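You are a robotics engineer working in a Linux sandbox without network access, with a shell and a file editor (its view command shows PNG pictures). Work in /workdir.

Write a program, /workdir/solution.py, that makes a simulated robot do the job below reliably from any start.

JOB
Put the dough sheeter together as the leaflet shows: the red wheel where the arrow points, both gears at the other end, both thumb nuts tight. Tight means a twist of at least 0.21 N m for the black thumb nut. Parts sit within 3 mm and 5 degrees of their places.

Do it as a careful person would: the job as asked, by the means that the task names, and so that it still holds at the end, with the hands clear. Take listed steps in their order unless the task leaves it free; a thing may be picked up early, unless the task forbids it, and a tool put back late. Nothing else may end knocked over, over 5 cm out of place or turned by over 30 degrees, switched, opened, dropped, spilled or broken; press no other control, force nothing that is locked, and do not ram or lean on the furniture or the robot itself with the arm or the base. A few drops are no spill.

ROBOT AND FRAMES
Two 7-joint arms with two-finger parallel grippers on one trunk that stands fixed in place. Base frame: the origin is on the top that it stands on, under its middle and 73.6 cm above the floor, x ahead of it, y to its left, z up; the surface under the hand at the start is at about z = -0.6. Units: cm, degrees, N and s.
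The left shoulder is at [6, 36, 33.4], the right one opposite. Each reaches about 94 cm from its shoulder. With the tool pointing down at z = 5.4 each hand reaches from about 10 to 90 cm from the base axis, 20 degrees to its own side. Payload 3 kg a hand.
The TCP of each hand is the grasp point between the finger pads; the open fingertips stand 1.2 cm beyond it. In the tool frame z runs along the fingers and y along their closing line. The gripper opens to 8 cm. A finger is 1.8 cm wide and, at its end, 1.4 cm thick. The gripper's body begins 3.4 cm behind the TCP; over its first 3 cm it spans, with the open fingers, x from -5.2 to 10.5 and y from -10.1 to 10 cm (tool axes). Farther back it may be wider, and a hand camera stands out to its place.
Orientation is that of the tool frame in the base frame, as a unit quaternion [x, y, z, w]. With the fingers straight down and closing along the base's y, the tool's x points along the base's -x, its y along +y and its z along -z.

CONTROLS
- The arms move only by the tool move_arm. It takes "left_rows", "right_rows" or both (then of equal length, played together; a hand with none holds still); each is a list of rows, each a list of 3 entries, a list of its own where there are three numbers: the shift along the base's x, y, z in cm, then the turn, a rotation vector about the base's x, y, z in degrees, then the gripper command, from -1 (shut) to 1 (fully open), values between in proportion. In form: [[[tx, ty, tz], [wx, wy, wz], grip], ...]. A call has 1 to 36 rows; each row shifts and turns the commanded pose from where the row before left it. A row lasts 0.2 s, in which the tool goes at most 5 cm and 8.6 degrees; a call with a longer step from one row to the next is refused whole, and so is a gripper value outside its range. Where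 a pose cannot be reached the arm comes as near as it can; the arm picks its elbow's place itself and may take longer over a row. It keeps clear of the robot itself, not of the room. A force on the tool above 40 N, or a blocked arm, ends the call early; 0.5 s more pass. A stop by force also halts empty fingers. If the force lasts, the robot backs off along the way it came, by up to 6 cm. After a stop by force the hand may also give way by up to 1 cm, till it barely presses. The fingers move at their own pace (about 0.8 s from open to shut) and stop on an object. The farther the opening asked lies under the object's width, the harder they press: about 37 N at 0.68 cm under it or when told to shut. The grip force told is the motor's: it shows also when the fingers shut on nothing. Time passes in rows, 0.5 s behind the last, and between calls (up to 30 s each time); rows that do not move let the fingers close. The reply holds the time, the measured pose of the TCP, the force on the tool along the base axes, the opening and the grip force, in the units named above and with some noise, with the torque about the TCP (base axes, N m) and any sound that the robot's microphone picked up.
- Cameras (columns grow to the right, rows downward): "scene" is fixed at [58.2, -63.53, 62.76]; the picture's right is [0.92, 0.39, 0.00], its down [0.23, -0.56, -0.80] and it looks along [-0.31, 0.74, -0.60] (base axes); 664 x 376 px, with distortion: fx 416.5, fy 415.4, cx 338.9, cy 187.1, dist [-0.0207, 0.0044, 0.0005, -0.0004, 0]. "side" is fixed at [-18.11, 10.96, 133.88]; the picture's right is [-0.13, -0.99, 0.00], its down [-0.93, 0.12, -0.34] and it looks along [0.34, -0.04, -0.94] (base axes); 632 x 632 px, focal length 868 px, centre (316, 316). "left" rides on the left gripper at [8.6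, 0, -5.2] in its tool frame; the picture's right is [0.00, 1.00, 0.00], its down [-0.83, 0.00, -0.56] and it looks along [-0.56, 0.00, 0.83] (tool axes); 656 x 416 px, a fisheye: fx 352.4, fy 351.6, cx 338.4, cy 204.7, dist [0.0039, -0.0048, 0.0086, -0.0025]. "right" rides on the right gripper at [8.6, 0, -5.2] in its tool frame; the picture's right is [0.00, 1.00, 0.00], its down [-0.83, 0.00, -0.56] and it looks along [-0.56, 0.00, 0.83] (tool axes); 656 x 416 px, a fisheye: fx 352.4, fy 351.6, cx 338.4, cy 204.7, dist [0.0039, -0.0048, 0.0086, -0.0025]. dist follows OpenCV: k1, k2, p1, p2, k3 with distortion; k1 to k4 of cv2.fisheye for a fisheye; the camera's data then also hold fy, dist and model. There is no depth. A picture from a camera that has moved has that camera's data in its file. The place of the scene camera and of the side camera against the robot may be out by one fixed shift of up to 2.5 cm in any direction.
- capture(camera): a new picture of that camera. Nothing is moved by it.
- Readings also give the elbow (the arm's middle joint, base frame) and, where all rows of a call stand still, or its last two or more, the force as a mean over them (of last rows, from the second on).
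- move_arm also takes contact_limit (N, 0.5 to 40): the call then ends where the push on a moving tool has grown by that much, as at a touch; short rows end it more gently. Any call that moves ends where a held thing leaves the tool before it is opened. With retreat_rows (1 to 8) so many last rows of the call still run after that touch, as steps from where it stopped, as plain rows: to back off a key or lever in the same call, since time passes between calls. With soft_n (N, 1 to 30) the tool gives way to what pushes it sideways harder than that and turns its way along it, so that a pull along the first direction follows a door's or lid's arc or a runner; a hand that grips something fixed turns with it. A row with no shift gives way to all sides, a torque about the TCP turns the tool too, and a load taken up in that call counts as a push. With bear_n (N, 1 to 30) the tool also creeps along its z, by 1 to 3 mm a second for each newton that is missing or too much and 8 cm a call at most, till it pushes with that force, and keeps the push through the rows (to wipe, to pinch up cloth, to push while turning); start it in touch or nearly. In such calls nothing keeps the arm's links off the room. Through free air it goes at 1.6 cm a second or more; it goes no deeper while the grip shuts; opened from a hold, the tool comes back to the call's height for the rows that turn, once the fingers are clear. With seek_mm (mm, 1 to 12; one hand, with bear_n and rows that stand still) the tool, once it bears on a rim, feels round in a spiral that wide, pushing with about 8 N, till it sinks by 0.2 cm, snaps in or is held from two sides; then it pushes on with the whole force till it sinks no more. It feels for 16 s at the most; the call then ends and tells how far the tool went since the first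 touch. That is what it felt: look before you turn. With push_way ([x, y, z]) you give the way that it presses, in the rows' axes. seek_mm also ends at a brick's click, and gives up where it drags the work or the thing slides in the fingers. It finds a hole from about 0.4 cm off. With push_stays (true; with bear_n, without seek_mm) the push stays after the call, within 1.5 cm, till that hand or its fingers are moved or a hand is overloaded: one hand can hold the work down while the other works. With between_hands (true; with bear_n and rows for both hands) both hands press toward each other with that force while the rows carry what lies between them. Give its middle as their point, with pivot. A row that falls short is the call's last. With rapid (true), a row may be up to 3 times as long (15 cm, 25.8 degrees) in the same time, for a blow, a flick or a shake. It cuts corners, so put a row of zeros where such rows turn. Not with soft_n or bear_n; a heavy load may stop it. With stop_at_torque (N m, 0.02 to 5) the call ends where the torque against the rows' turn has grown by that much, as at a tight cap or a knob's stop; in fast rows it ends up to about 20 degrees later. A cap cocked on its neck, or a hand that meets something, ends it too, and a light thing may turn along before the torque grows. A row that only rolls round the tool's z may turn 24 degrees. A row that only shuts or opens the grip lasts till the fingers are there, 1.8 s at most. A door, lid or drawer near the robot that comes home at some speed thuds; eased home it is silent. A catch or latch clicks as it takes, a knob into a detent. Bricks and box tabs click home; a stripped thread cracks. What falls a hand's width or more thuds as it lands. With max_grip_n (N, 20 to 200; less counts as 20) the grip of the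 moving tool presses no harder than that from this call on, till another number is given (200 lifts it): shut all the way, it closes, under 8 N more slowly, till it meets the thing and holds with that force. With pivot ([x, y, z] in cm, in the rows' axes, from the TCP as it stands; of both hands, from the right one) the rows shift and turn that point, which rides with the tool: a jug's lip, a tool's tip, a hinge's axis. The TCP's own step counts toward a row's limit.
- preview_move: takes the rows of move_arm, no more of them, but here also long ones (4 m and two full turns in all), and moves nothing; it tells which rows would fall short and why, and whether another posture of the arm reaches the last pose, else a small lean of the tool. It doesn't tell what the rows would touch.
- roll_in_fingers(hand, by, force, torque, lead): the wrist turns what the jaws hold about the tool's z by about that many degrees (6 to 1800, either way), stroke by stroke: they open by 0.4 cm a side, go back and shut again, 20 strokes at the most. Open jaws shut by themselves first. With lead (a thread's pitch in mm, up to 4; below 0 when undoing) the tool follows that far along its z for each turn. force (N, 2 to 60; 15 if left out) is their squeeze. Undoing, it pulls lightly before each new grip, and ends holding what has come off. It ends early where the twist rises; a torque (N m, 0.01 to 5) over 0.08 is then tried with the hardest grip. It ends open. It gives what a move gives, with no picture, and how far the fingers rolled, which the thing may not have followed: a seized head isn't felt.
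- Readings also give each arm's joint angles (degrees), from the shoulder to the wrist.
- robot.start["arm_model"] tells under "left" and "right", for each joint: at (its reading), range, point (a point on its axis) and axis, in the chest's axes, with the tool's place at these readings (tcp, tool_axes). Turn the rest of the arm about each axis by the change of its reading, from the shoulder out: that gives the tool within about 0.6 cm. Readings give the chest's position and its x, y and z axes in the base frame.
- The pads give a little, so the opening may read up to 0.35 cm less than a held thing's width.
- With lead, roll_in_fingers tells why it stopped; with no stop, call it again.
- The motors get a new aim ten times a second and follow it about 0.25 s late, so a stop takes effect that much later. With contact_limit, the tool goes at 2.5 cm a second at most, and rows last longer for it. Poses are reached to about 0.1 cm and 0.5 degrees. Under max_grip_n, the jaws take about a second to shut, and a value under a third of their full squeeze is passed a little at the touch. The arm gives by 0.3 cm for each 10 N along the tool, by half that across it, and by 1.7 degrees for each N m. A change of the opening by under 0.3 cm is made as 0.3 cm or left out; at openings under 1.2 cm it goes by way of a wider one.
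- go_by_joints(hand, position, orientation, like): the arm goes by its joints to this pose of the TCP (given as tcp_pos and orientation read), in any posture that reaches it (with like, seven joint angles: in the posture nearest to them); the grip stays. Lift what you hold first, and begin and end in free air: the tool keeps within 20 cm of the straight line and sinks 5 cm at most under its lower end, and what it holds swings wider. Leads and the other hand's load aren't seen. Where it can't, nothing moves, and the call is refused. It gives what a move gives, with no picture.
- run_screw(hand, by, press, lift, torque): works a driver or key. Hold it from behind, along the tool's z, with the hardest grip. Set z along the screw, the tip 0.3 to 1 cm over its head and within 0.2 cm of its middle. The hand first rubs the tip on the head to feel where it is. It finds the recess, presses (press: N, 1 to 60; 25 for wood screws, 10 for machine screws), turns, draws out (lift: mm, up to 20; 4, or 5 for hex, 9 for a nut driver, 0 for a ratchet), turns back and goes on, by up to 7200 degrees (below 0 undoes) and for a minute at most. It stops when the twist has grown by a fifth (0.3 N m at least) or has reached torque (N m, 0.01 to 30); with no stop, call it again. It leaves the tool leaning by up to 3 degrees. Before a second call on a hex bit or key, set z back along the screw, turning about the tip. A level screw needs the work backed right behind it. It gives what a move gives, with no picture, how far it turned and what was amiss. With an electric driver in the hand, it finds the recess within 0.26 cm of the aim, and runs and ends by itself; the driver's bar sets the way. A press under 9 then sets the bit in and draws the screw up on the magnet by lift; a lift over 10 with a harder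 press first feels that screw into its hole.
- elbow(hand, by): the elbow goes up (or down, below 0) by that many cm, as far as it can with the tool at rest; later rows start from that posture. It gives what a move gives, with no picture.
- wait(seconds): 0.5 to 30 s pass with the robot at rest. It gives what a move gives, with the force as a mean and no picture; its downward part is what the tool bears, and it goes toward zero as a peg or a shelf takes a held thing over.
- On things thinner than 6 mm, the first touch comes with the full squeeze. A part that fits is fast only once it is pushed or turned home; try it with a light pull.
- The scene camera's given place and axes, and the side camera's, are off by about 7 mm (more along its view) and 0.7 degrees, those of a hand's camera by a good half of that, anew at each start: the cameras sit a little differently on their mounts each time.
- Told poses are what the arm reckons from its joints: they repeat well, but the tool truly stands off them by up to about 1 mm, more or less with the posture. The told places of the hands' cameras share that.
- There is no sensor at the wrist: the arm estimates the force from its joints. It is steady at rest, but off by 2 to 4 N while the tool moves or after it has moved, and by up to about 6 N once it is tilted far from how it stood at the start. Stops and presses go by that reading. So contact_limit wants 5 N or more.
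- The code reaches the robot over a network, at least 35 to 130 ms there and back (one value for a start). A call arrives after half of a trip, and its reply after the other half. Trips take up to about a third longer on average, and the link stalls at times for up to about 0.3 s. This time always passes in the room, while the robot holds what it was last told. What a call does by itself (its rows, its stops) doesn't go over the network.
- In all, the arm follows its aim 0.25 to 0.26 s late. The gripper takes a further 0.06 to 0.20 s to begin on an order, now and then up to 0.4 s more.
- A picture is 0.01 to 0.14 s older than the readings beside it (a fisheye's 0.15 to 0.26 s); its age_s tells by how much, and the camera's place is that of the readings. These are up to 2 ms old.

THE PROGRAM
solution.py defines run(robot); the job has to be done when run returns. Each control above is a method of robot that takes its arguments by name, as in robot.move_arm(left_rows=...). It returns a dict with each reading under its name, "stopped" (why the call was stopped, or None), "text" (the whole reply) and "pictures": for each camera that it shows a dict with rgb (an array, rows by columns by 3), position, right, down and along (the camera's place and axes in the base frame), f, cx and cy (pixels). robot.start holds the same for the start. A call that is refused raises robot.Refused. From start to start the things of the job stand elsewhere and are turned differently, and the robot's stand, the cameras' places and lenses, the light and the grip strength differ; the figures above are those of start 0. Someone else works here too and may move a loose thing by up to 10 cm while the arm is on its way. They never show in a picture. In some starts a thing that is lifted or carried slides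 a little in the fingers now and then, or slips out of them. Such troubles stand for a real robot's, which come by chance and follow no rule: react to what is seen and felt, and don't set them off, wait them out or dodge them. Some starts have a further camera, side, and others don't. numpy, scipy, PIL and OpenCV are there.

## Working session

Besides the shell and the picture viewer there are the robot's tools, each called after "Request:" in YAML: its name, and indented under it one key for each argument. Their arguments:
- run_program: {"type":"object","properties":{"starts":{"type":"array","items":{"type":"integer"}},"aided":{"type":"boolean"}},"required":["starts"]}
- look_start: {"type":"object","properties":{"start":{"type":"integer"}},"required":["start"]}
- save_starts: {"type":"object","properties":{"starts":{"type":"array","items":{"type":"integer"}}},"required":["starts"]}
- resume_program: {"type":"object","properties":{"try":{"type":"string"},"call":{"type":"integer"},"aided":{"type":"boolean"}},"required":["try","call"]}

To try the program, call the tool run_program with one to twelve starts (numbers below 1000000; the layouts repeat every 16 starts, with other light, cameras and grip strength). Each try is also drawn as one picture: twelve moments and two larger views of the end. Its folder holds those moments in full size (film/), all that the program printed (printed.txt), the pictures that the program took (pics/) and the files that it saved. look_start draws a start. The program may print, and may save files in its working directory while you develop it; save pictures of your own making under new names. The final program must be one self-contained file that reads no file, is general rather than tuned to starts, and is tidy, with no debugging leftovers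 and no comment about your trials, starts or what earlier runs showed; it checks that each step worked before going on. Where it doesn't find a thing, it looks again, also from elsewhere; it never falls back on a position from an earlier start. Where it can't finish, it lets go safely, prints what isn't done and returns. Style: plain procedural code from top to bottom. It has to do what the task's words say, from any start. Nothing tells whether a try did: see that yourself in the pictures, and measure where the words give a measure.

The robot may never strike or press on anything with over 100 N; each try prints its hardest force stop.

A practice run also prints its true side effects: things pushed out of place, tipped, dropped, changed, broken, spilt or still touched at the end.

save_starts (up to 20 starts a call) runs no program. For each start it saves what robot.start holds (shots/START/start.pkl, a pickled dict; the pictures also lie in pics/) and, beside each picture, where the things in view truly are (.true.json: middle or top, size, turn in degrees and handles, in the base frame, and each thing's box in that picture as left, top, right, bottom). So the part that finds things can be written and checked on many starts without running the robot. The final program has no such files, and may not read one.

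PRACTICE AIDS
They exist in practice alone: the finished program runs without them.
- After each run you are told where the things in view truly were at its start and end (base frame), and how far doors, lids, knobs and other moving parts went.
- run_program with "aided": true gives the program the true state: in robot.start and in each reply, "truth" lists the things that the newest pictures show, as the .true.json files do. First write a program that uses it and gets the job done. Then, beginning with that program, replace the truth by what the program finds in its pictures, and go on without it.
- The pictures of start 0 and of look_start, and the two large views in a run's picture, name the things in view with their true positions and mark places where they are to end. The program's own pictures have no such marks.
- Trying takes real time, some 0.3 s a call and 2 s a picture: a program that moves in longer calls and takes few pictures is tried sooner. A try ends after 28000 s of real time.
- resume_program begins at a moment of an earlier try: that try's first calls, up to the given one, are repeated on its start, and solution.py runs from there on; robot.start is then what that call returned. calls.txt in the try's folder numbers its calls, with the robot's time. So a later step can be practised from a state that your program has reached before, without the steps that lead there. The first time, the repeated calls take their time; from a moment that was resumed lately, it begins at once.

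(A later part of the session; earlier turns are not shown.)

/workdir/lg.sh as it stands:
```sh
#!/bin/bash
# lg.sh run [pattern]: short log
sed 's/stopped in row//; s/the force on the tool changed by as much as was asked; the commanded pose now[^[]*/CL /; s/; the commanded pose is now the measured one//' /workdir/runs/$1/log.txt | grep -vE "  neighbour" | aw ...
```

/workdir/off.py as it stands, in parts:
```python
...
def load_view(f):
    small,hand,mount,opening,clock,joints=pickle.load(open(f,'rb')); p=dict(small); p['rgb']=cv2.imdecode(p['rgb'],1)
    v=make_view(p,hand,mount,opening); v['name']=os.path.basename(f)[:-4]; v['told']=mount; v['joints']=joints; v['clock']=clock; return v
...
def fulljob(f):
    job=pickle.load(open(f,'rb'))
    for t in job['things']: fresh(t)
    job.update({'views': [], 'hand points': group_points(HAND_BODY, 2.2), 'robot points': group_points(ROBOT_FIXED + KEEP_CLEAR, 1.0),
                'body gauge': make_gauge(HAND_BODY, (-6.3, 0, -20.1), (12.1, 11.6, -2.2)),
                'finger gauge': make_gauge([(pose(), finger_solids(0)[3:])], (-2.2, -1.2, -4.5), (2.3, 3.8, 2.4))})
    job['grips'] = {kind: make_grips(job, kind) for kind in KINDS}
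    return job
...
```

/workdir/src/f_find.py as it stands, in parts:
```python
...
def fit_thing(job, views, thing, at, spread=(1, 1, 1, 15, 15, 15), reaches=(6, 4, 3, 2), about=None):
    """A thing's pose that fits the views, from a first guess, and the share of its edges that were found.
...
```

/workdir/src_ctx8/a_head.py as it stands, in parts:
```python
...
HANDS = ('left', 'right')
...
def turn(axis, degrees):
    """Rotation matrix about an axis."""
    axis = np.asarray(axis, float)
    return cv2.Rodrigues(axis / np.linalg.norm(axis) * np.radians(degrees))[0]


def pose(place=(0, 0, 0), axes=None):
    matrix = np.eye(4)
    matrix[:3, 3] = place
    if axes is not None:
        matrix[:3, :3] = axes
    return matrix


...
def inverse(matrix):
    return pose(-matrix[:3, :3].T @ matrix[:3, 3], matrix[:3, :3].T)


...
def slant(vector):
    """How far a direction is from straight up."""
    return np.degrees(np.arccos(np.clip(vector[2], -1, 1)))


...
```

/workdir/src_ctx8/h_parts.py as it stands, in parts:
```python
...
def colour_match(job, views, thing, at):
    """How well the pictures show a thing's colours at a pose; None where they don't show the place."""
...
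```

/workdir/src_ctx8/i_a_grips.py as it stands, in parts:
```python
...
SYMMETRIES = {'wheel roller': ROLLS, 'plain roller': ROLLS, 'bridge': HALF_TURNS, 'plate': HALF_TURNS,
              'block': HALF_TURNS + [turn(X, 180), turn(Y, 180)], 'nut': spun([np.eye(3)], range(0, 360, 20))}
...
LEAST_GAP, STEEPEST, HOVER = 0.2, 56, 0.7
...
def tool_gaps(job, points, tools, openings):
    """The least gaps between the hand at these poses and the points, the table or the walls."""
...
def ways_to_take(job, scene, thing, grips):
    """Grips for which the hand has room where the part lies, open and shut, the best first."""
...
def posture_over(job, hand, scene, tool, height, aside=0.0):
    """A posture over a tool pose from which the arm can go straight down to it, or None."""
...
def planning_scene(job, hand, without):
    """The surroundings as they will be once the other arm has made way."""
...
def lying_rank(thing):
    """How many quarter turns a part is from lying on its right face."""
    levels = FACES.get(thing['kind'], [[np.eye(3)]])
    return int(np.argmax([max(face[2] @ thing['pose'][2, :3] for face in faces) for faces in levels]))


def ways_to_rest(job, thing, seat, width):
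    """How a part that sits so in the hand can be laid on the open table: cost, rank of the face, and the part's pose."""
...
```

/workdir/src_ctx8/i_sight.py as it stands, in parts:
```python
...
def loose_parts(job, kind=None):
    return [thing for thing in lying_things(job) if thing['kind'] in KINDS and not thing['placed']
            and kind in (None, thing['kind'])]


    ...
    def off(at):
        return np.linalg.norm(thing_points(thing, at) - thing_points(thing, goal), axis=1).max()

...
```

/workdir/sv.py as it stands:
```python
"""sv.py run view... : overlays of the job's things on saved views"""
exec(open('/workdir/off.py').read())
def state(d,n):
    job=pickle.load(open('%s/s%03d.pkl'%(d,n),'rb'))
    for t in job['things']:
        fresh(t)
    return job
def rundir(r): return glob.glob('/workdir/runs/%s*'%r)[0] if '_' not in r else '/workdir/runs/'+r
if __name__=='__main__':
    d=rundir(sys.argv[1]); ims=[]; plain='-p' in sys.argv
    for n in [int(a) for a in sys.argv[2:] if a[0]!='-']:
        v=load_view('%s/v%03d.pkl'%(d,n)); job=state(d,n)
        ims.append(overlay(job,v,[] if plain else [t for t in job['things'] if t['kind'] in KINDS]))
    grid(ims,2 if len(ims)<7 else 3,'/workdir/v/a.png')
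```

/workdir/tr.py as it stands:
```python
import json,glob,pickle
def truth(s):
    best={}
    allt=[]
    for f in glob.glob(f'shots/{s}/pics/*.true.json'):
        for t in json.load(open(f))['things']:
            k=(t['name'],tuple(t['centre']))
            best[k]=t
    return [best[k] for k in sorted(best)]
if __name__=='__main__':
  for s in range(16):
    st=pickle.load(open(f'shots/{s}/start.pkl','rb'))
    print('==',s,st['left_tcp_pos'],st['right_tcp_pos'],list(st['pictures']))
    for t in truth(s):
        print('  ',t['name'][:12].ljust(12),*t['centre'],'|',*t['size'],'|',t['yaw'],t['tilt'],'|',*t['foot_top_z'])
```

View /workdir/v/a.png

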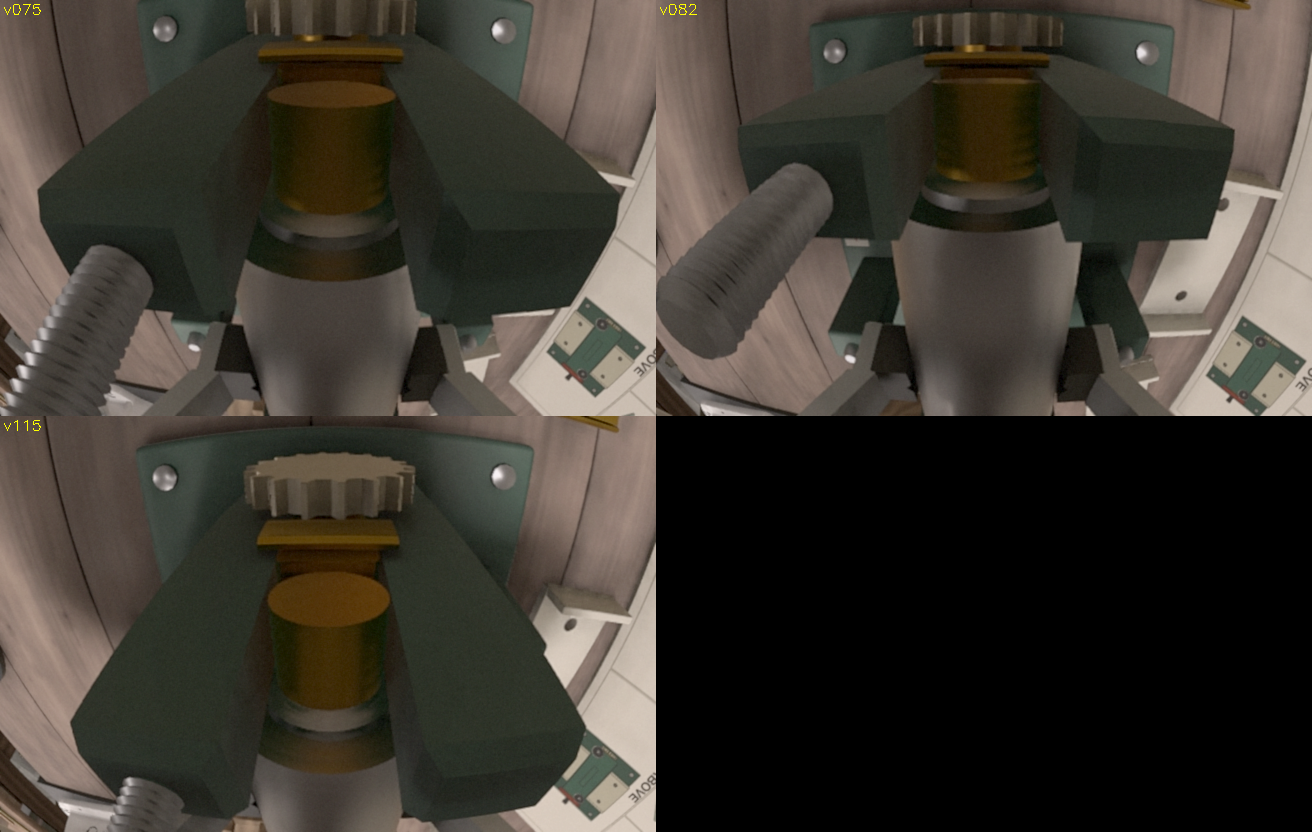

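```bash
cd /workdir && cp -r src src_ctx9 && cat off.py && cat > t51.py <<'EOF'
exec(open('/workdir/sv.py').read().split("if __name__")[0])
import re
for run in sorted(glob.glob('runs/02[0-6]_start*')):
    try: L=open(run+'/log.txt').read().split('\n')
    except: continue
    for line in L:
        m=re.search(r"inspect (plain roller) \[(.*?)\] ([\d.]+)",line)
        if not m: continue
        ns=[int(x) for x in re.findall(r'v(\d+)',m.group(2))]
        try:
            views=[load_view('%s/v%03d.pkl'%(run,n)) for n in ns]; job=state(run,ns[-1]+1)
        except Exception as e: continue
        ts=[t for t in job['things'] if t['kind']=='plain roller']
        if not ts: continue
        t=ts[0]; job['held']=None
        out=[]
        for flip in (0,180):
            at,share=fit_thing(job,views,t,t['pose']@pose(axes=turn(Z,flip)))
            out+= [share, colour_match(job,views,t,at)]
        print(run,ns,m.group(3),np.array(out,float))
EOF
OMP_NUM_THREADS=1 python3 t51.py
```

```text
"""Offline helpers: exec all of src, load saved views."""
import glob,os,sys,time,pickle
exec(''.join(open(f).read() for f in sorted(glob.glob('/workdir/src/*.py'))))
np.set_printoptions(precision=2,suppress=True,linewidth=200)
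from tr import truth
def debug(*w): print(*w)
def keep_view(job,view,p): view['name']='x'
def load_view(f):
    small,hand,mount,opening,clock,joints=pickle.load(open(f,'rb')); p=dict(small); p['rgb']=cv2.imdecode(p['rgb'],1)
    v=make_view(p,hand,mount,opening); v['name']=os.path.basename(f)[:-4]; v['told']=mount; v['joints']=joints; v['clock']=clock; return v
def load_run(d): return [load_view(f) for f in sorted(glob.glob(d+'/v*.pkl'))]
def survey(s): return load_run('/workdir/runs/%03d_start%d'%(7 if s<12 else 8,s))
def offjob(views):
    m={v['hand']:v['told'] for v in views}
    return {'views':views,'mounts':dict(m),'told mounts':m,'things':[],'held':None}
def bgr(rgb,gamma=0.8): return (255*(np.clip(rgb[:,:,::-1],0,255)/255.)**gamma).astype(np.uint8)
def grid(ims,cols,out,scale=1):
    ims=[i if i.ndim==3 else cv2.cvtColor(i,cv2.COLOR_GRAY2BGR) for i in ims]
    while len(ims)%cols: ims.append(ims[0]*0)
    M=np.vstack([np.hstack(ims[k:k+cols]) for k in range(0,len(ims),cols)])
    if scale!=1: M=cv2.resize(M,None,fx=scale,fy=scale,interpolation=cv2.INTER_AREA if scale<1 else cv2.INTER_CUBIC)
    cv2.imwrite(out,M)
def label(im,t):
    im=np.ascontiguousarray(im); cv2.putText(im,str(t),(3,14),0,0.5,(0,255,255),1); return im
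def overlay(job,view,things,sc=1,crop=None,colour=(255,0,255),focus=0):
    im=cv2.resize(bgr(view['rgb'],0.7),None,fx=sc,fy=sc,interpolation=cv2.INTER_CUBIC); back=inverse(camera_of(job,view))
    for t in things:
        e=visible_edges(view,t['model'],back@t['pose'],t['scale'],[])
        for p in e['pixels']: cv2.circle(im,tuple(np.round((p+0.5)*sc-0.5).astype(int)),1 if sc>1.5 else 0,colour,-1)
    if crop:
        c=project(view['lens'],apply(back,things[focus]['pose'][:3,3]))*sc
        im=cv2.getRectSubPix(im,crop,tuple(map(float,np.round(np.clip(c,-500,4000)))))
    return label(im,view.get('name',''))
def roomjob(s):
    V=survey(s); job=offjob(V); job.update(pickle.load(open('/workdir/rooms.pkl','rb'))[s]); return job
def mosaic(job,V,h,things,cell=0.125,box=(0,70,-55,65)):
    G=np.stack(np.meshgrid(np.arange(box[0],box[1],cell),np.arange(box[2],box[3],cell),indexing='ij'),-1)
    cells=np.dstack([G,np.full(G.shape[:2],h)]); tot=0; W=1e-9
    for v in V:
        p=apply(inverse(camera_of(job,v)),cells); span=np.linalg.norm(p,axis=-1); px=project(v['lens'],p)
        w=sample(clear_pixels(job,v,things),px)*((camera_of(job,v)[2,3]-h)/span)**12*(40/span)**2
        im=sample(v['rgb'],px).astype(np.float32); tot=tot+im*w[...,None]; W=W+w
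    return (tot/W[...,None])[::-1,::-1]
NAMES={'wheel roller':'wheel roller','plain roller':'plain roller','bridge':'green bridge','plate':'white feed plate','block':'brass block','nut':'black thumb nut'}
def centre_of(t):
    p=model_points(t['model']); c=(p.min(0)+p.max(0))/2
    if t['kind']=='wheel roller': c[0]=(12.3-9.55)/2
    return apply(t['pose'],c*t['scale'])
def versus(t,T):
    c=centre_of(t); m=min([x for x in T if x['name']==NAMES[t['kind']]],key=lambda x:np.linalg.norm(c-x['centre']))
    per={'wheel roller':360,'plain roller':360}.get(t['kind'],180)
    dy=(heading(t['pose'][:3,0])-m['yaw']+per/2)%per-per/2
    tilt=np.degrees(np.arccos(np.clip(t['pose'][2,2],-1,1))) if 'roller' not in t['kind'] else np.degrees(np.arcsin(t['pose'][2,0]))
    return c-m['centre'],(0 if t['kind']=='nut' else dy),tilt,m['tilt']
def fresh(t):
    if t['kind'] in MODELS: t['model']=MODELS[t['kind']]
    elif t['model']['solids'].shape[1]==8: t['model']=model(np.c_[t['model']['solids'],np.zeros(len(t['model']['solids']))],t['model']['spacing'])
def fulljob(f):
    job=pickle.load(open(f,'rb'))
    for t in job['things']: fresh(t)
    job.update({'views': [], 'hand points': group_points(HAND_BODY, 2.2), 'robot points': group_points(ROBOT_FIXED + KEEP_CLEAR, 1.0),
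                'body gauge': make_gauge(HAND_BODY, (-6.3, 0, -20.1), (12.1, 11.6, -2.2)),
                'finger gauge': make_gauge([(pose(), finger_solids(0)[3:])], (-2.2, -1.2, -4.5), (2.3, 3.8, 2.4))})
    job['grips'] = {kind: make_grips(job, kind) for kind in KINDS}
    return job
def debug_move(*a): pass
def debug_route(*a): pass
runs/020_start0 [124, 125] 0.44 [0.6  0.52 0.46 0.49]
runs/020_start10 [127, 128] 0.5 [0.62 0.63 0.47 0.6 ]
runs/020_start12 [59, 60, 61] 0.33 [0.46 0.52 0.33 0.51]
runs/020_start14 [87, 88] 0.41 [0.53 0.6  0.4  0.54]
runs/020_start7 [21, 22] 0.37 [0.51 0.53 0.37 0.5 ]
runs/020_start7 [58, 59] 0.45 [0.57 0.6  0.43 0.58]
runs/020_start8 [61, 62] 0.42 [0.59 0.5  0.44 0.51]
runs/020_start9 [51, 52] 0.44 [0.58 0.55 0.42 0.56]
runs/021_start0 [66, 67] 0.39 [0.53 0.54 0.41 0.48]
runs/021_start1 [70, 71] 0.46 [0.56 0.65 0.45 0.54]
runs/021_start1 [74, 75] 0.4 [0.5  0.61 0.39 0.54]
runs/021_start1 [78, 79] 0.4 [0.51 0.62 0.38 0.54]
runs/021_start11 [64, 65, 66] 0.28 [0.39 0.52 0.34 0.53]
runs/021_start13 [62, 63] 0.37 [0.51 0.52 0.38 0.48]
runs/021_start13 [66, 67] 0.36 [0.49 0.55 0.38 0.51]
runs/021_start14 [56, 57] 0.38 [0.52 0.54 0.4  0.5 ]
runs/021_start15 [61, 62] 0.41 [0.54 0.51 0.46 0.55]
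runs/021_start2 [75, 76] 0.38 [0.53 0.52 0.4  0.52]
runs/021_start3 [53, 54] 0.43 [0.53 0.66 0.39 0.57]
runs/021_start4 [72, 73] 0.39 [0.54 0.51 0.41 0.48]
runs/021_start7 [56, 57, 58] 0.41 [0.52 0.61 0.38 0.57]
runs/026_start13 [62, 63] 0.37 [0.52 0.5  0.38 0.48]
runs/026_start16 [67, 68, 69] 0.29 [0.38 0.59 0.5  0.55]
runs/026_start16 [87, 88, 89] 0.27 [0.39 0.47 0.51 0.47]
runs/026_start16 [107, 108, 109] 0.28 [0.4  0.49 0.54 0.48]
runs/026_start16 [127, 128, 129] 0.31 [0.44 0.5  0.55 0.5 ]
runs/026_start16 [147, 148, 149] 0.32 [0.44 0.52 0.61 0.51]
runs/026_start16 [174, 175] 0.43 [0.56 0.47 0.43 0.47]
runs/026_start18 [68, 69] 0.42 [0.55 0.51 0.44 0.51]
runs/026_start21 [51, 52] 0.38 [0.5  0.57 0.39 0.49]
runs/026_start22 [62, 63, 64] 0.4 [0.51 0.61 0.42 0.6 ]
runs/026_start24 [60, 61] 0.4 [0.55 0.53 0.43 0.5 ]
runs/026_start25 [126, 127, 128] 0.34 [0.45 0.57 0.38 0.54]
runs/026_start26 [117, 118] 0.39 [0.52 0.56 0.39 0.56]
runs/026_start28 [59, 60] 0.53 [0.6  0.5  0.46 0.5 ]
runs/026_start4 [68, 69] 0.37 [0.52 0.51 0.38 0.48]
```

```bash
cd /workdir && ./lg.sh 026_start26 'plan |put in|push \(|seated|laid|inspect|near|slip|no plan|take |still|closed|!|no route|crowding|drag' 170 | head -150
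```

```text
[  76   10] near [33.72 15.66 -0.85] -93.91592879223643 1.0615363229501278 [array([-0.27, -0.03, -0.56]), array([ 0.48, -0.1 , -0.54])]
[ 189   32] crowding [('bridge', array([44.35, 22.28, -0.11])), ('block', array([34.38,  5.06,  1.17]))]
[ 200   33] inspect bridge ['v021', 'v022'] 0.5 [44.35 22.26 -0.07] [-0.   -0.02  0.04] [0.07 0.08 0.99]
[ 202   33] plan bridge left shift 8.7 tilt 6 [0.   0.   2.41] 8.0 13.5 0
[ 205   33] still there v023 0.62 1.0 [-0.03  0.01 -0.01] 0.1
[ 209   33] still there v024 0.56 1.0 [ 0.01 -0.02 -0.02] 0.1
[ 211   33] take left True [0.06 0.06 0.09]
[ 212   33] closed 7.46 7.13 [0.6, 1.1, 2.6] 34.4
[ 232   34]   ! creep glide left  10 (left hand): CL [22.05 -2.95  1.62] off [0.01 0.01 0.31] 0.2 F [1.1, -0.9, -3.3] w 7.46
[ 232   34] laid [22.   -3.   -0.85] [0.01 0.01 0.01]
[ 236   34] crowding [('bridge', array([22.  , -3.  , -0.85])), ('block', array([34.38,  5.06,  1.17]))]
[ 247   35] inspect block ['v026', 'v027'] 0.47 [34.31  5.08  1.18] [-0.06  0.02  0.01] [ 0. -0.  1.]
[ 265   46] plan block right shift -1.4 tilt 30 [-1.29  0.28  0.76] 5.4 18.0 0
[ 271   46] still there v028 0.5 1.0 [0.03 0.08 0.  ] 0.1
[ 275   46] still there v029 0.47 1.0 [ 0.07 -0.11  0.01] 0.1
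[ 277   46] take right True [-0.02  0.    0.12]
[ 278   46] closed 2.9 2.76 [-0.5, 0.9, 2.3] 34.4
[ 293   46] laid [ 56.   -19.     0.32] [0.03 0.11 0.01]
[ 296   47] crowding [('bridge', array([22.  , -3.  , -0.85]))]
[ 305   48] inspect bridge ['v031', 'v032'] 0.53 [22.07 -2.91 -0.82] [0.07 0.09 0.04] [0. 0. 1.]
[ 307   49] plan bridge left shift 3.2 tilt 0 [-0.    0.    2.76] 3.5 7.5 0
[ 310   49] still there v033 0.61 0.99 [ 0.06  0.03 -0.01] 0.1
[ 313   49] still there v034 0.61 1.0 [-0.04 -0.01 -0.01] 0.0
[ 315   49] take left True [-0.02 -0.07 -0.  ]
[ 316   49] closed 1.49 1.46 [-1.9, 0.2, 1.2] 34.2
[ 328   49]   ! creep glide left  10 (left hand): CL [22.13 -2.98  1.92] off [ 0.06 -0.04  0.31] 0.3 F [1.3, 1.3, -1.9] w 1.49
[ 328   49] laid [22.   -3.   -0.85] [ 0.06 -0.04  0.01]
[ 331   50] crowding [('bridge', array([22.  , -3.  , -0.85]))]
[ 336   51] inspect bridge ['v036', 'v037'] 0.57 [22.13 -3.03 -0.79] [ 0.13 -0.03  0.06] [ 0.01 -0.02  1.  ]
[ 337   52] plan bridge left shift 4.1 tilt 1 [-0.    0.    2.76] 3.5 7.5 0
[ 344   52] still there v038 0.54 0.99 [-0.04  0.01 -0.01] 0.1
[ 347   52] still there v039 0.56 0.97 [-0.02 -0.02 -0.01] 0.2
[ 349   52] take left True [ 0.01  0.07 -0.02]
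[ 350   52] closed 1.49 1.46 [1.1, 0.0, -0.4] 34.0
[ 364   52]   ! creep glide left  9 (left hand): CL [22.03 -3.06  2.4 ] off [ 0.05 -0.03  0.77] 0.4 F [-0.1, 0.8, -2.0] w 1.49
[ 365   52]   ! creep glide left  4 (left hand): CL [22.05 -3.08  2.39] off [ 0.07 -0.05  0.76] 0.3 F [-0.1, -0.6, -2.7] w 1.49
[ 365   52] laid [22.   -3.   -0.85] [ 0.07 -0.05  0.46]
[ 369   53] crowding [('bridge', array([22.  , -3.  , -0.85]))]
[ 378   54] inspect bridge ['v041', 'v042', 'v043'] 0.51 [22.02 -3.1  -0.88] [ 0.02 -0.1  -0.02] [-0.  0.  1.]
[ 378   55] plan bridge left shift 5.9 tilt 0 [-1.91  0.    2.76] 3.5 7.5 0
[ 382   55] still there v044 0.66 1.0 [-0.01 -0.06 -0.01] 0.2
[ 385   55] still there v045 0.67 1.0 [-0.01 -0.02  0.01] 0.0
[ 387   55] take left True [ 0.01  0.05 -0.03]
[ 388   55] closed 1.49 1.46 [1.4, -0.1, 0.7] 34.3
[ 402   55]   ! creep glide left  10 (left hand): CL [23.74 -2.02  1.83] off [0.08 0.01 0.28] 0.2 F [1.0, -0.3, -1.9] w 1.49
[ 402   55] laid [22.   -3.   -0.85] [ 0.08  0.01 -0.02]
[ 405   56] crowding [('bridge', array([22.  , -3.  , -0.85]))]
[ 411   56] inspect bridge ['v047', 'v048'] 0.6 [22.16 -2.97 -0.91] [ 0.16  0.03 -0.05] [-0.    0.01  1.  ]
[ 412   57] plan bridge left shift 5.9 tilt 1 [1.91 0.   2.76] 3.5 7.5 0
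[ 415   57] still there v049 0.62 1.0 [-0.07  0.01  0.  ] 0.1
[ 418   57] still there v050 0.61 1.0 [0.06 0.01 0.01] 0.1
[ 421   57] take left True [0.   0.02 0.02]
[ 422   57] closed 1.49 1.46 [-0.2, 1.4, 0.6] 34.3
[ 437   57] laid [22.   -3.   -0.85] [ 0.07 -0.02 -0.  ]
[ 440   58] crowding [('bridge', array([22.  , -3.  , -0.85]))]
[ 447   59] inspect bridge ['v052', 'v053'] 0.49 [21.97 -3.06 -0.93] [-0.03 -0.06 -0.08] [-0.01  0.02  1.  ]
[ 448   60] plan bridge left shift 5.9 tilt 1 [1.91 0.   2.76] 3.5 7.5 0
[ 450   60] still there v054 0.6 1.0 [0.01 0.03 0.  ] 0.2
[ 454   60] still there v055 0.61 1.0 [0.07 0.02 0.  ] 0.1
[ 456   60] take left True [-0.04 -0.1   0.01]
[ 457   60] closed 1.49 1.46 [0.2, 0.2, 0.3] 34.0
[ 472   60]   ! creep glide left  10 (left hand): CL [20.42 -3.97  1.84] off [ 0.05 -0.06  0.33] 0.1 F [0.8, 0.3, -0.7] w 1.49
[ 472   60] laid [22.   -3.   -0.85] [ 0.05 -0.06  0.03]
[ 476   61] crowding [('bridge', array([22.  , -3.  , -0.85]))]
[ 481   61] inspect bridge ['v057', 'v058'] 0.5 [22.07 -2.96 -1.02] [ 0.07  0.04 -0.17] [ 0.01 -0.02  1.  ]
[ 482   62] plan bridge left shift 7.2 tilt 1 [-0.    0.    2.76] 3.5 7.5 0
[ 486   63] still there v059 0.56 1.0 [-0.13 -0.15  0.01] 0.1
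[ 489   63] still there v060 0.59 1.0 [ 0.09 -0.01  0.01] 0.1
[ 491   63] take left True [ 0.01 -0.09  0.01]
[ 492   63] closed 1.49 1.46 [0.8, 0.5, 0.1] 34.3
[ 506   63] laid [22.   -3.   -0.85] [-0.01 -0.06 -0.01]
[ 509   63] crowding [('bridge', array([22.  , -3.  , -0.85]))]
[ 513   64] inspect bridge ['v062', 'v063'] 0.61 [21.98 -2.97 -0.93] [-0.02  0.03 -0.08] [0. 0. 1.]
[ 514   65] plan bridge left shift 8.0 tilt 0 [-1.91  0.    2.76] 3.5 7.5 0
[ 520   65] still there v064 0.68 1.0 [0.08 0.02 0.  ] 0.0
[ 523   65] still there v065 0.68 1.0 [-0.    0.03  0.01] 0.1
[ 525   65] take left True [-0.04  0.03 -0.03]
[ 527   65] closed 1.49 1.46 [0.4, 1.2, 1.9] 33.4
[ 538   65] laid [22.   -3.   -0.85] [-0.   -0.06 -0.03]
[ 542   65] crowding [('bridge', array([22.  , -3.  , -0.85]))]
[ 549   66] inspect bridge ['v067', 'v068'] 0.59 [21.87 -3.1  -0.93] [-0.13 -0.1  -0.08] [-0.  0.  1.]
[ 550   67] plan bridge left shift 8.5 tilt 0 [-0.    0.    2.76] 3.5 7.5 0
[ 555   67] still there v069 0.64 1.0 [ 0.07 -0.01  0.  ] 0.1
[ 559   67] still there v070 0.64 1.0 [-0.03  0.04  0.  ] 0.0
[ 561   67] take left True [-0.02  0.01 -0.02]
[ 562   67] closed 1.49 1.46 [0.0, 0.2, -1.2] 34.4
[ 576   67]   ! creep glide left  10 (left hand): CL [21.96 -3.08  1.82] off [ 0.02 -0.02  0.27] 0.4 F [0.2, -2.0, -3.0] w 1.49
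[ 576   67] laid [22.   -3.   -0.85] [ 0.02 -0.02 -0.03]
[ 579   68] crowding []
[ 588   68] inspect wheel roller ['v072', 'v073'] 0.51 [ 15.66 -16.74   2.1 ] [-0.02  0.04 -0.19] [0.09 0.   1.  ]
[ 588   69] plan wheel roller left exact 8.1 tilt 15 [-0.8  0.   0. ] 6.2 7.5 0
[ 591   69] still there v074 0.52 0.78 [-0.01 -0.01  0.01] 0.3
[ 594   69] still there v075 0.47 0.35 [ 0.03 -0.01  0.05] 0.2
[ 597   69] take left True [-0.04  0.02 -0.03]
[ 599   69] closed 4.22 4.25 [0.0, 1.2, 1.8] 33.9
[ 608   69] put in wheel roller height 16.5 entry 9.21 short 0 tilt 10 [ 32.9  -28.12   0.   167.76  15.06  36.3  -72.72]
[ 631   69]   ! push_home glide left  14 (left hand): CL [33.76 16.36  4.97] off [ 0.   -0.04  0.31] 0.1 F [1.6, 0.4, -2.6] w 4.22
[ 632   69] push (0, 0) [ 0.   -0.04  0.16] [1.6, 0.4, -2.6] [0.07, -0.1, -0.14] v079
[ 641   69] seated ['v080', 'v081'] 0.59 [-0.03 -0.05  0.14] 0.23
[ 652   71] inspect block ['v082', 'v083'] 0.47 [15.45 21.48  0.35] [ 0.09 -0.08  0.27] [0. 0. 1.]
[ 654   73] plan block right exact 20.8 tilt 30 [ 0.   -0.96  0.77] 4.4 15.0 0
[ 663   73] still there v084 0.61 0.04 [0.05 0.05 0.  ] 0.2
[ 668   73] still there v085 0.54 0.96 [ 0.03 -0.01 -0.  ] 0.1
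[ 671   73] take right True [0.02 0.06 0.13]
[ 672   73] closed 2.4 2.4 [0.6, 0.5, 2.2] 33.9
[ 687   73] put in block height 12.0 entry 6.94 short 2.9690742018481053 tilt 30 [56.71 36.66  0.   84.97 26.7  76.14 51.07]
[ 706   73] push (0, 0) [-0.03  0.03  3.13] [-1.3, 2.6, -0.1] [-0.33, -0.05, 0.03] v089
[ 715   74] seated ['v090', 'v091'] 0.44 [-0.02 -0.    0.01] 0.05
[ 727   75] inspect block ['v092', 'v093'] 0.47 [46.37 50.76  0.37] [-0.08 -0.22  0.12] [-1. -0.  0.]
[ 729   77] plan block left shift 46.3 tilt 0 [-1.4 -0.   0. ] 4.3 7.5 0
[ 733   77] still there v094 0.41 1.0 [0.03 0.01 0.01] 1.0
[ 737   77] still there v095 0.39 0.96 [ 0.04 -0.04  0.01] 0.1
[ 739   77] take left True [ 0.03  0.03 -0.06]
[ 740   77] closed 2.3 2.34 [0.8, -0.8, 0.8] 34.3
[ 759   77]   ! creep glide left  10 (left hand): CL [46.16 -0.99  1.73] off [ 0.03 -0.04  0.41] 0.2 F [-0.4, -0.4, -1.2] w 2.3
[ 759   77] laid [46.   -1.    0.35] [ 0.03 -0.04  0.11]
[ 769   78] inspect block ['v097', 'v098'] 0.58 [46.11 -1.    0.28] [ 0.11 -0.   -0.08] [-1. -0. -0.]
[ 771   80] plan block left shift 43.5 tilt 0 [-0.55 -0.    0.  ] 4.3 7.5 0
[ 778   80] still there v099 0.51 1.0 [ 0.02 -0.03  0.  ] 0.3
[ 782   80] still there v100 0.37 0.98 [0.07 0.   0.01] 0.6
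[ 784   80] take left True [0.05 0.01 0.01]
[ 785   80] closed 2.3 2.34 [0.5, 0.6, 0.3] 33.9
[ 798   80] laid [46.   -1.    0.35] [ 0.09 -0.1   0.11]
[ 808   81] inspect block ['v102', 'v103'] 0.58 [46.07 -1.07  0.26] [ 0.07 -0.07 -0.09] [-1. -0. -0.]
[ 811   83] plan block left shift 44.9 tilt 0 [-1. -0.  0.] 4.3 7.5 0
[ 815   83] still there v104 0.48 1.0 [ 0.03 -0.08  0.  ] 0.5
[ 818   84] still there v105 0.43 1.0 [-0.02  0.01  0.01] 0.9
[ 820   84] take left True [ 0.01  0.01 -0.04]
[ 821   84] closed 2.3 2.34 [0.6, -1.9, 0.1] 34.0
[ 840   84]   ! creep glide left  11 (left hand): CL [46.18 -0.98  1.21] off [ 0.02 -0.04  0.44] 0.2 F [1.5, 0.6, 1.5] w 2.3
[ 840   84] laid [46.   -1.    0.35] [ 0.02 -0.04  0.14]
[ 853   85] inspect block ['v107', 'v108'] 0.51 [ 56.05 -18.96   0.46] [0.05 0.04 0.14] [0. 0. 1.]
[ 854   86] plan block right exact 8.4 tilt 10 [-0.    0.15  0.84] 4.4 7.5 0
[ 862   86] still there v109 0.58 1.0 [-0.15 -0.02 -0.  ] 0.4
[ 866   86] still there v110 0.56 1.0 [-0.01  0.01 -0.01] 1.0
[ 868   86] take right True [ 0.02 -0.03 -0.01]
[ 869   86] closed 2.38 2.4 [-1.6, 1.2, 0.0] 34.2
[ 878   87] put in block height 12.0 entry 6.94 short 2.6804458726244986 tilt 10 [ 59.97   4.13   0.   136.16 -15.79  36.23  76.29]
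[ 892   87] push (0, 0) [ 0.01 -0.01  2.71] [-1.6, -0.6, 0.9] [0.26, -0.04, 0.2] v114
[ 902   87] seated ['v115', 'v116'] 0.44 [ 0.   -0.02  0.03] 0.08
[ 909   88] inspect plain roller ['v117', 'v118'] 0.39 [ 40.88 -17.85   4.26] [ 0.11  0.02 -0.05] [-0.  0.  1.]
[ 910   88] plan plain roller right exact 4.4 tilt 5 [0. 0. 0.] 6.2 7.5 0
[ 913   88] still there v119 0.44 0.49 [-0.05  0.    0.01] 0.1
[ 916   89] still there v120 0.43 0.55 [-0.01 -0.01  0.01] 0.1
[ 918   89] take right True [-0.01 -0.02  0.03]
[ 919   89] closed 4.22 4.25 [-0.8, 2.1, 2.6] 34.4
[ 928   89] put in plain roller height 10.5 entry 4.67 short 0 tilt 4 [ 62.21  17.6    0.   114.93  -2.29  51.51 -22.45]
[ 947   89] push (0, 0) [0.01 0.01 0.08] [-2.8, -1.2, 4.6] [-0.25, -0.17, 0.04] v124
[ 957   89] seated ['v125', 'v126'] 0.51 [0.03 0.08 0.04] 0.1
[ 964   90] inspect block ['v127', 'v128'] 0.61 [32.3  60.81  0.29] [ 0.07 -0.25 -0.02] [0. 0. 1.]
```

```bash
cd /workdir && ./lg.sh 026_start26 'plan |put in|push \(|seated|laid|inspect|near|slip|no plan|no route|crowding|drag' 170 | sed -n '72,130p'; cat > t52.py <<'EOF'
exec(open('/workdir/off.py').read())
job=fulljob('runs/026_start26/s099.pkl')
t=min(loose_parts(job,'block'),key=lambda t:np.linalg.norm(t['pose'][:2,3]-(46,-1)))
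print(t['pose'],lying_rank(t))
grips=[]
for grip in job['grips']['block']:
    ways=ways_to_rest(job,t,inverse(grip['tool']),grip['width'])
    if ways and ways[0][1]==0: grips.append({**grip,'cost':grip['cost']+ways[0][0]})
print(len(grips))
for g in grips:
    for sym in SYMMETRIES['block']:
        tool=t['pose']@pose(axes=sym)@g['tool']
        if slant(-tool[:3,2])<STEEPEST: print(round(g['width'],2),round(g['cost'],1),round(slant(-tool[:3,2])),tool[:3,3],tool[:3,0],tool_gaps(job,np.zeros((0,3)),[tool],g['width']+1))
for hand in HANDS:
    sc=planning_scene(job,hand,[t])
    for w in ways_to_take(job,sc,t,grips): print(hand,w['cost'],slant(-w['tool'][:3,2]), posture_over(job,hand,sc,w['tool'],7.5))
EOF
OMP_NUM_THREADS=1 python3 t52.py
```

```text
[ 964   90] inspect block ['v127', 'v128'] 0.61 [32.3  60.81  0.29] [ 0.07 -0.25 -0.02] [0. 0. 1.]
[ 964   90] plan block left exact 6.7 tilt 0 [0.   0.   1.15] 4.4 7.5 0
[ 985   91] put in block height 7.5 entry 2.4 short 0.8257001175712892 tilt 0 [ 24.17 -30.66   0.   170.11  -0.07  40.53  20.  ]
[ 997   91] push (0, 0) [-0.01 -0.    0.78] [-1.7, 1.0, -0.1] [-0.19, -0.38, 0.03] v134
[1006   91] seated ['v135', 'v136'] 0.45 [-0.    0.07 -0.11] 0.14
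[1013   92] inspect block ['v137', 'v138'] 0.53 [46.1  -1.03  0.35] [ 0.1  -0.03 -0.01] [-1.  0. -0.]
[1014   93] plan block left shift 47.3 tilt 0 [-0.55 -0.    0.  ] 4.3 7.5 0
[1044   93] laid [ 54.   -21.     0.35] [ 0.06 -0.13  0.09]
[1055   94] inspect block ['v142', 'v143'] 0.47 [ 54.02 -21.09   0.33] [ 0.02 -0.09 -0.02] [-1.  0.  0.]
[1056   95] plan block right shift 25.9 tilt 30 [1.21 0.   0.7 ] 5.0 7.5 0
[1086   96] laid [ 54.   -21.     0.42] [-0.01 -0.02 -0.02]
[1099   96] inspect block ['v147', 'v148'] 0.55 [ 53.97 -21.1    0.34] [-0.03 -0.1  -0.08] [ 0. -0.  1.]
[1099   97] plan block right exact 5.7 tilt 0 [0.   0.   1.15] 4.4 7.5 0
[1118   97] put in block height 7.5 entry 2.4 short 0.5370717883476823 tilt 0 [ 58.23   5.2    0.   132.84   0.21  41.99  61.76]
[1132   97] push (0, 0) [0.01 0.03 0.65] [-1.1, 3.4, -0.2] [-0.02, 0.19, 0.2] v154
[1142   98] seated ['v155', 'v156'] 0.44 [-0.03  0.04 -0.09] 0.11
[1149   99] inspect bridge ['v157', 'v158'] 0.53 [22.   -3.13 -0.84] [ 0.   -0.13  0.01] [0. 0. 1.]
[1151  101] plan bridge left exact 11.1 tilt 0 [1.91 0.   2.76] 3.5 10.5 0
[1173  101] put in bridge height 6.0 entry 2.21 short 0 tilt 0 [ 38.85 -23.48   0.   161.85   0.28  41.71 -55.4 ]
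[1186  101] push (0, 0) [ 0.03 -0.05 -0.01] [1.0, 0.5, 4.8] [0.19, -0.12, 0.01] v164
[1194  101] seated ['v165', 'v166'] 0.5 [-0.04 -0.16  0.  ] 0.19
[1204  103] inspect nut ['v167', 'v168', 'v169'] 0.45 [36.12 41.77  0.92] [ 0.14 -0.14  0.05] [-0. -0.  1.]
[1204  103] plan nut left exact 5.7 tilt 0 [0.   0.   1.16] 5.0 7.5 0
[1229  104] put in nut height 4.5 entry 1.38 short 0 tilt 0 [ 74.66 -57.78 -60.   169.2  -54.45  63.46 -69.88]
[1527  105] seated ['v180', 'v181'] 0.57 [ 0.01 -0.03 -0.01] 0.09
[1535  106] inspect nut ['v182', 'v183'] 0.56 [36.14 55.43  0.32] [ 0.07 -0.06 -0.09] [-0.17 -0.57  0.8 ]
[1536  106] plan nut left exact 13.9 tilt 37 [0.   0.   1.16] 5.0 7.5 0
[1555  107] put in nut height 4.5 entry 1.38 short 0 tilt 0 [ 43.82 -11.69   0.   153.6    0.47  37.95 -10.47]
[1726  108] seated ['v193', 'v194'] 0.51 [-0.06  0.01 -0.03] 0.08
[1735  109] inspect plate ['v195', 'v196'] 0.56 [13.99  8.1  -0.83] [0.05 0.11 0.07] [0. 0. 1.]
[1735  109] plan plate right exact 9.3 tilt 10 [5.75 0.16 2.58] 2.5 15.0 0
[1756  109] put in plate height 12.0 entry 0.7 short 0 tilt 10 [ 52.71  20.13  20.   112.57 -22.2   48.07 -89.61]
[1770  110] push (0, 0) [0.05 0.06 0.11] [-1.9, -3.3, 7.8] [-0.08, 0.0, 0.33] v202
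[1779  110] seated ['v203', 'v204'] 0.59 [0.01 0.09 0.11] 0.15
[1787  110] inspect plate ['v205', 'v206'] 0.63 [51.74 42.16 -0.84] [-0.   -0.1   0.01] [ 0. -0.  1.]
[1788  111] plan plate left exact 8.0 tilt 10 [ 5.75 -2.07  2.58] 2.5 7.5 0
[1810  112] put in plate height 12.0 entry 0.7 short 0 tilt 10 [  21.57   -9.9     0.    148.33    3.64   51.15 -165.16]
[1824  112] push (0, 0) [ 0.02 -0.    0.14] [0.6, -0.3, 0.5] [0.16, -0.05, 0.04] v212
[1833  112] seated ['v213', 'v214'] 0.67 [-0.02  0.07  0.1 ] 0.15
[[-0.    0.87  0.5  46.11]
 [ 0.    0.5  -0.87 -1.  ]
 [-1.   -0.   -0.    0.28]
 [ 0.    0.    0.    1.  ]] 1
137
2.97 10.9 50 [46.32 -1.37  0.63] [-0.32  0.56  0.77] [0.1]
2.97 10.9 50 [45.9  -0.64  0.63] [ 0.32 -0.56  0.77] [0.1]
2.97 5.2 50 [46.32 -1.37  0.63] [ 0.32 -0.56 -0.77] [-3.03]
2.97 5.2 50 [45.9  -0.64  0.63] [-0.32  0.56 -0.77] [-3.03]
2.97 7.5 40 [46.28 -1.31  0.7 ] [ 0.38 -0.66 -0.64] [-1.23]
2.97 7.5 40 [45.93 -0.7   0.7 ] [-0.38  0.66 -0.64] [-1.23]
2.97 20.5 30 [46.24 -1.24  0.75] [ 0.43 -0.75 -0.5 ] [0.26]
2.97 20.5 30 [45.97 -0.76  0.75] [-0.43  0.75 -0.5 ] [0.26]
2.97 11.8 50 [46.49 -1.67  0.92] [-0.32  0.56  0.77] [0.39]
2.97 11.8 50 [45.72 -0.34  0.92] [ 0.32 -0.56  0.77] [0.39]
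2.97 6.1 50 [46.49 -1.67  0.92] [ 0.32 -0.56 -0.77] [-2.74]
2.97 6.1 50 [45.72 -0.34  0.92] [-0.32  0.56 -0.77] [-2.74]
2.97 8.4 40 [46.43 -1.56  1.04] [ 0.38 -0.66 -0.64] [-0.89]
2.97 8.4 40 [45.79 -0.45  1.04] [-0.38  0.66 -0.64] [-0.89]
2.97 16.2 30 [46.36 -1.44  1.14] [ 0.43 -0.75 -0.5 ] [0.65]
2.97 16.2 30 [45.86 -0.57  1.14] [-0.43  0.75 -0.5 ] [0.65]
2.97 20.1 40 [46.56 -1.78  1.35] [-0.38  0.66  0.64] [0.85]
2.97 20.1 40 [45.66 -0.22  1.35] [ 0.38 -0.66  0.64] [0.85]
2.97 12.6 50 [46.64 -1.93  1.18] [-0.32  0.56  0.77] [0.65]
2.97 12.6 50 [45.57 -0.07  1.18] [ 0.32 -0.56  0.77] [0.65]
2.97 6.9 50 [46.64 -1.93  1.18] [ 0.32 -0.56 -0.77] [-2.48]
2.97 6.9 50 [45.57 -0.07  1.18] [-0.32  0.56 -0.77] [-2.48]
2.97 9.2 40 [46.56 -1.78  1.35] [ 0.38 -0.66 -0.64] [-0.58]
2.97 9.2 40 [45.66 -0.22  1.35] [-0.38  0.66 -0.64] [-0.58]
2.97 17.0 30 [46.46 -1.61  1.49] [ 0.43 -0.75 -0.5 ] [1.]
2.97 17.0 30 [45.76 -0.4   1.49] [-0.43  0.75 -0.5 ] [1.]
```

```bash
cd /workdir && cat t49.py; cat t50.py | head -60; cat ed.py; cat t46.py
```

```text
exec(open('/workdir/t47.py').read().split("if __name__=='__main__':\n  R")[0])
import copy
def cal(job,views,pads,reaches,zs=1,free=1):
    frame,told=job['frame'],job['told mounts']; start=frame['pose']; m0=dict(job['mounts'])
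    def unpack(v): return start@nudge(v[:6]),frame['scale']+v[6]/10,{h:m0[h]@nudge(v[7+6*i:13+6*i]) for i,h in enumerate(HANDS)}
    def place(v):
        at,sc,m=unpack(v); return [(inverse(w['tool']@m[w['hand']])@at,sc) for w in views]+[(inverse(m[w['hand']]),1) for w,_,_ in pads]
    S=[(v,frame['model'],screens_in(job,v,[])) for v in views]+list(pads)
    v,sh,C=fit_edges(S,place,np.zeros(19),[1,1,zs,.1,.1,3,.4]+list(np.array([.15,.15,.3,.3,.3,.3])*free)*2,reaches)
    frame['pose'],frame['scale'],job['mounts']=unpack(v); return sh,np.sqrt(np.diag(C))
def show(tag,job,z,r):
    off=[inverse(job['told mounts'][h])@job['mounts'][h] for h in HANDS]
    print('  ',tag,'dz %.2f share %.3f sd z %.3f scale %.3f'%(table_height(job)-z,r[0],r[1][2],job['frame']['scale']),*[np.r_[o[:3,3],rotation_vector(o[:3,:3])] for o in off])
if __name__=='__main__':
 for s in map(int,sys.argv[1:]):
    d='/workdir/runs/026_start%d'%s; job,V=early(d); job['views']=V; T=truth(s); job['things']=[job['frame']]
    z=np.median([t['foot_top_z'][0] for t in T if t['name'] in('white feed plate','sheeter parts board','roller rest')])
    print(s,z,[t['size'] for t in T if 'roller' in t['name'] or 'bridge' in t['name']],[(round(slant(-v['tool'][:3,2])),round(distance(camera_of(job,v),job['frame']['pose']))) for v in V[12:]])
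    use=V[12:]+best_views(job,V[:12],job['frame'],12); P=[pad_sight(job,h) for h in HANDS]
    show('as is',job,z,cal(job,use,[],(2,2)))
    for k in range(3): show('free',job,z,cal(job,use,[],(8,5,3,2,2),free=3))
    cal(job,[],P,(16,12,8,5,3))
    for k in range(3): show('pads',job,z,cal(job,use,P,(8,5,3,2,2),free=3))
    job['frame']['pose'][2,3]=z
    for k in range(2): show('true z',job,z,cal(job,use,P,(8,5,3,2,2),zs=1e-4,free=3))
exec(open('/workdir/t49.py').read().split("if __name__=='__main__':\n for s")[0])
import inspect as _i
src=open('/workdir/src/c_edges.py').read(); src=src[src.index('def fit_edges'):src.index('def make_view')]
exec(src.replace("for index, ((view, model, screens), (seen, scale)) in enumerate(zip(sights, place(values)))]","for index, ((view, model, screens), (seen, scale)) in enumerate(zip(sights, place(values)))]"))
def cal2(job,views,pads,reaches,zs=1,free=3,lens=(1,1,1,1),per=0):
    frame,told=job['frame'],job['told mounts']; start=frame['pose']; m0=dict(job['mounts']); L0={h:dict(job['lens'][h]) for h in HANDS}
    def unpack(v):
        for i,h in enumerate(HANDS):
            q=v[19+4*i:23+4*i]; job['lens'][h].update(f=L0[h]['f']*(1+q[0]/100),centre=L0[h]['centre']+q[1:3],dist=L0[h]['dist']+[q[3]/100,0,0,0])
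        return start@nudge(v[:6]),frame['scale']+v[6]/10,{h:m0[h]@nudge(v[7+6*i:13+6*i]) for i,h in enumerate(HANDS)}
    def place(v):
        at,sc,m=unpack(v); return [(inverse(w['tool']@m[w['hand']])@at,sc) for w in views]+[(inverse(m[w['hand']]),1) for w,_,_ in pads]
    S=[(v,frame['model'],screens_in(job,v,[])) for v in views]+list(pads)
    v,sh,C=fit_edges(S,place,np.zeros(27),[1,1,zs,.1,.1,3,.4]+list(np.array([.15,.15,.3,.3,.3,.3])*free)*2+list(np.array([2,4,4,1])*lens+1e-6)*2,reaches)
    frame['pose'],frame['scale'],job['mounts']=unpack(v); return sh,np.sqrt(np.diag(C))
def prep(d):
    s=int(d.split('start')[-1]); job,V=early(d); job['views']=V; T=truth(s); job['things']=[job['frame']]
    z=np.median([t['foot_top_z'][0] for t in T if t['name'] in('white feed plate','sheeter parts board','roller rest')])
    job['lens']={v['hand']:v['lens'] for v in V}; job['L0']=copy.deepcopy(job['lens'])
    for v in V: v['lens']=job['lens'][v['hand']]
    return job,V,z
def lensoff(job): return [np.r_[100*(job['lens'][h]['f'][0]/job['L0'][h]['f'][0]-1),job['lens'][h]['centre']-job['L0'][h]['centre'],100*(job['lens'][h]['dist']-job['L0'][h]['dist'])[0]] for h in HANDS]
if __name__=='__main__':
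 for s in map(int,sys.argv[1:]):
    job,V,z=prep('/workdir/runs/026_start%d'%s); print(s)
    use=V[12:]+best_views(job,V[:12],job['frame'],12); P=[pad_sight(job,h) for h in HANDS]
    show('as is',job,z,cal(job,use,[],(4,2,2)))
    for lens in ((1,0,0,0),(1,1,1,0),(1,1,1,1)):
        show(str(lens),job,z,cal2(job,use,[],(5,3,2,2,2),lens=lens)); print('        ',*lensoff(job))
    cal(job,[],P,(16,12,8,5,3))
    show('pads',job,z,cal2(job,use,P,(8,5,3,2,2,2))); print('        ',*lensoff(job))
import sys
def sub(f,a,b):
    p='/workdir/src/'+f if not f.startswith('/') else f; s=open(p).read()
    assert s.count(a)==1,(f,s.count(a),a[:60]); open(p,'w').write(s.replace(a,b))
def func(f,name,new):
    """replaces a top-level function"""
    import re
    p='/workdir/src/'+f; s=open(p).read()
    m=re.search(r'^def %s\(.*?(?=\n\n\n|\Z)'%name,s,re.S|re.M); assert m,name
    tail='\n' if m.end()==len(s) else ''
    if new.strip(): s=s[:m.start()]+new.strip('\n')+tail+s[m.end():]
    else: s=s[:m.start()]+s[m.end()+3:]
    open(p,'w').write(s)
exec(open('/workdir/sv.py').read().split("if __name__")[0])
d='/workdir/runs/026_start21'
V=load_run(d); ims=[]
for hand in HANDS:
  by={}
  for v in V:
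    if v['hand']==hand: by.setdefault(round(v['opening'],1),[]).append(v)
  print(hand,{k:len(x) for k,x in by.items()})
  for k in sorted(by,key=lambda k:-len(by[k]))[:2]:
    m=np.median([v['rgb'] for v in by[k]],0); ims.append(label(cv2.resize(bgr(m,0.6)[270:,130:560],None,fx=3,fy=3,interpolation=cv2.INTER_CUBIC),hand+str(k)))
grid(ims,1,'v/a.png',0.8)
```

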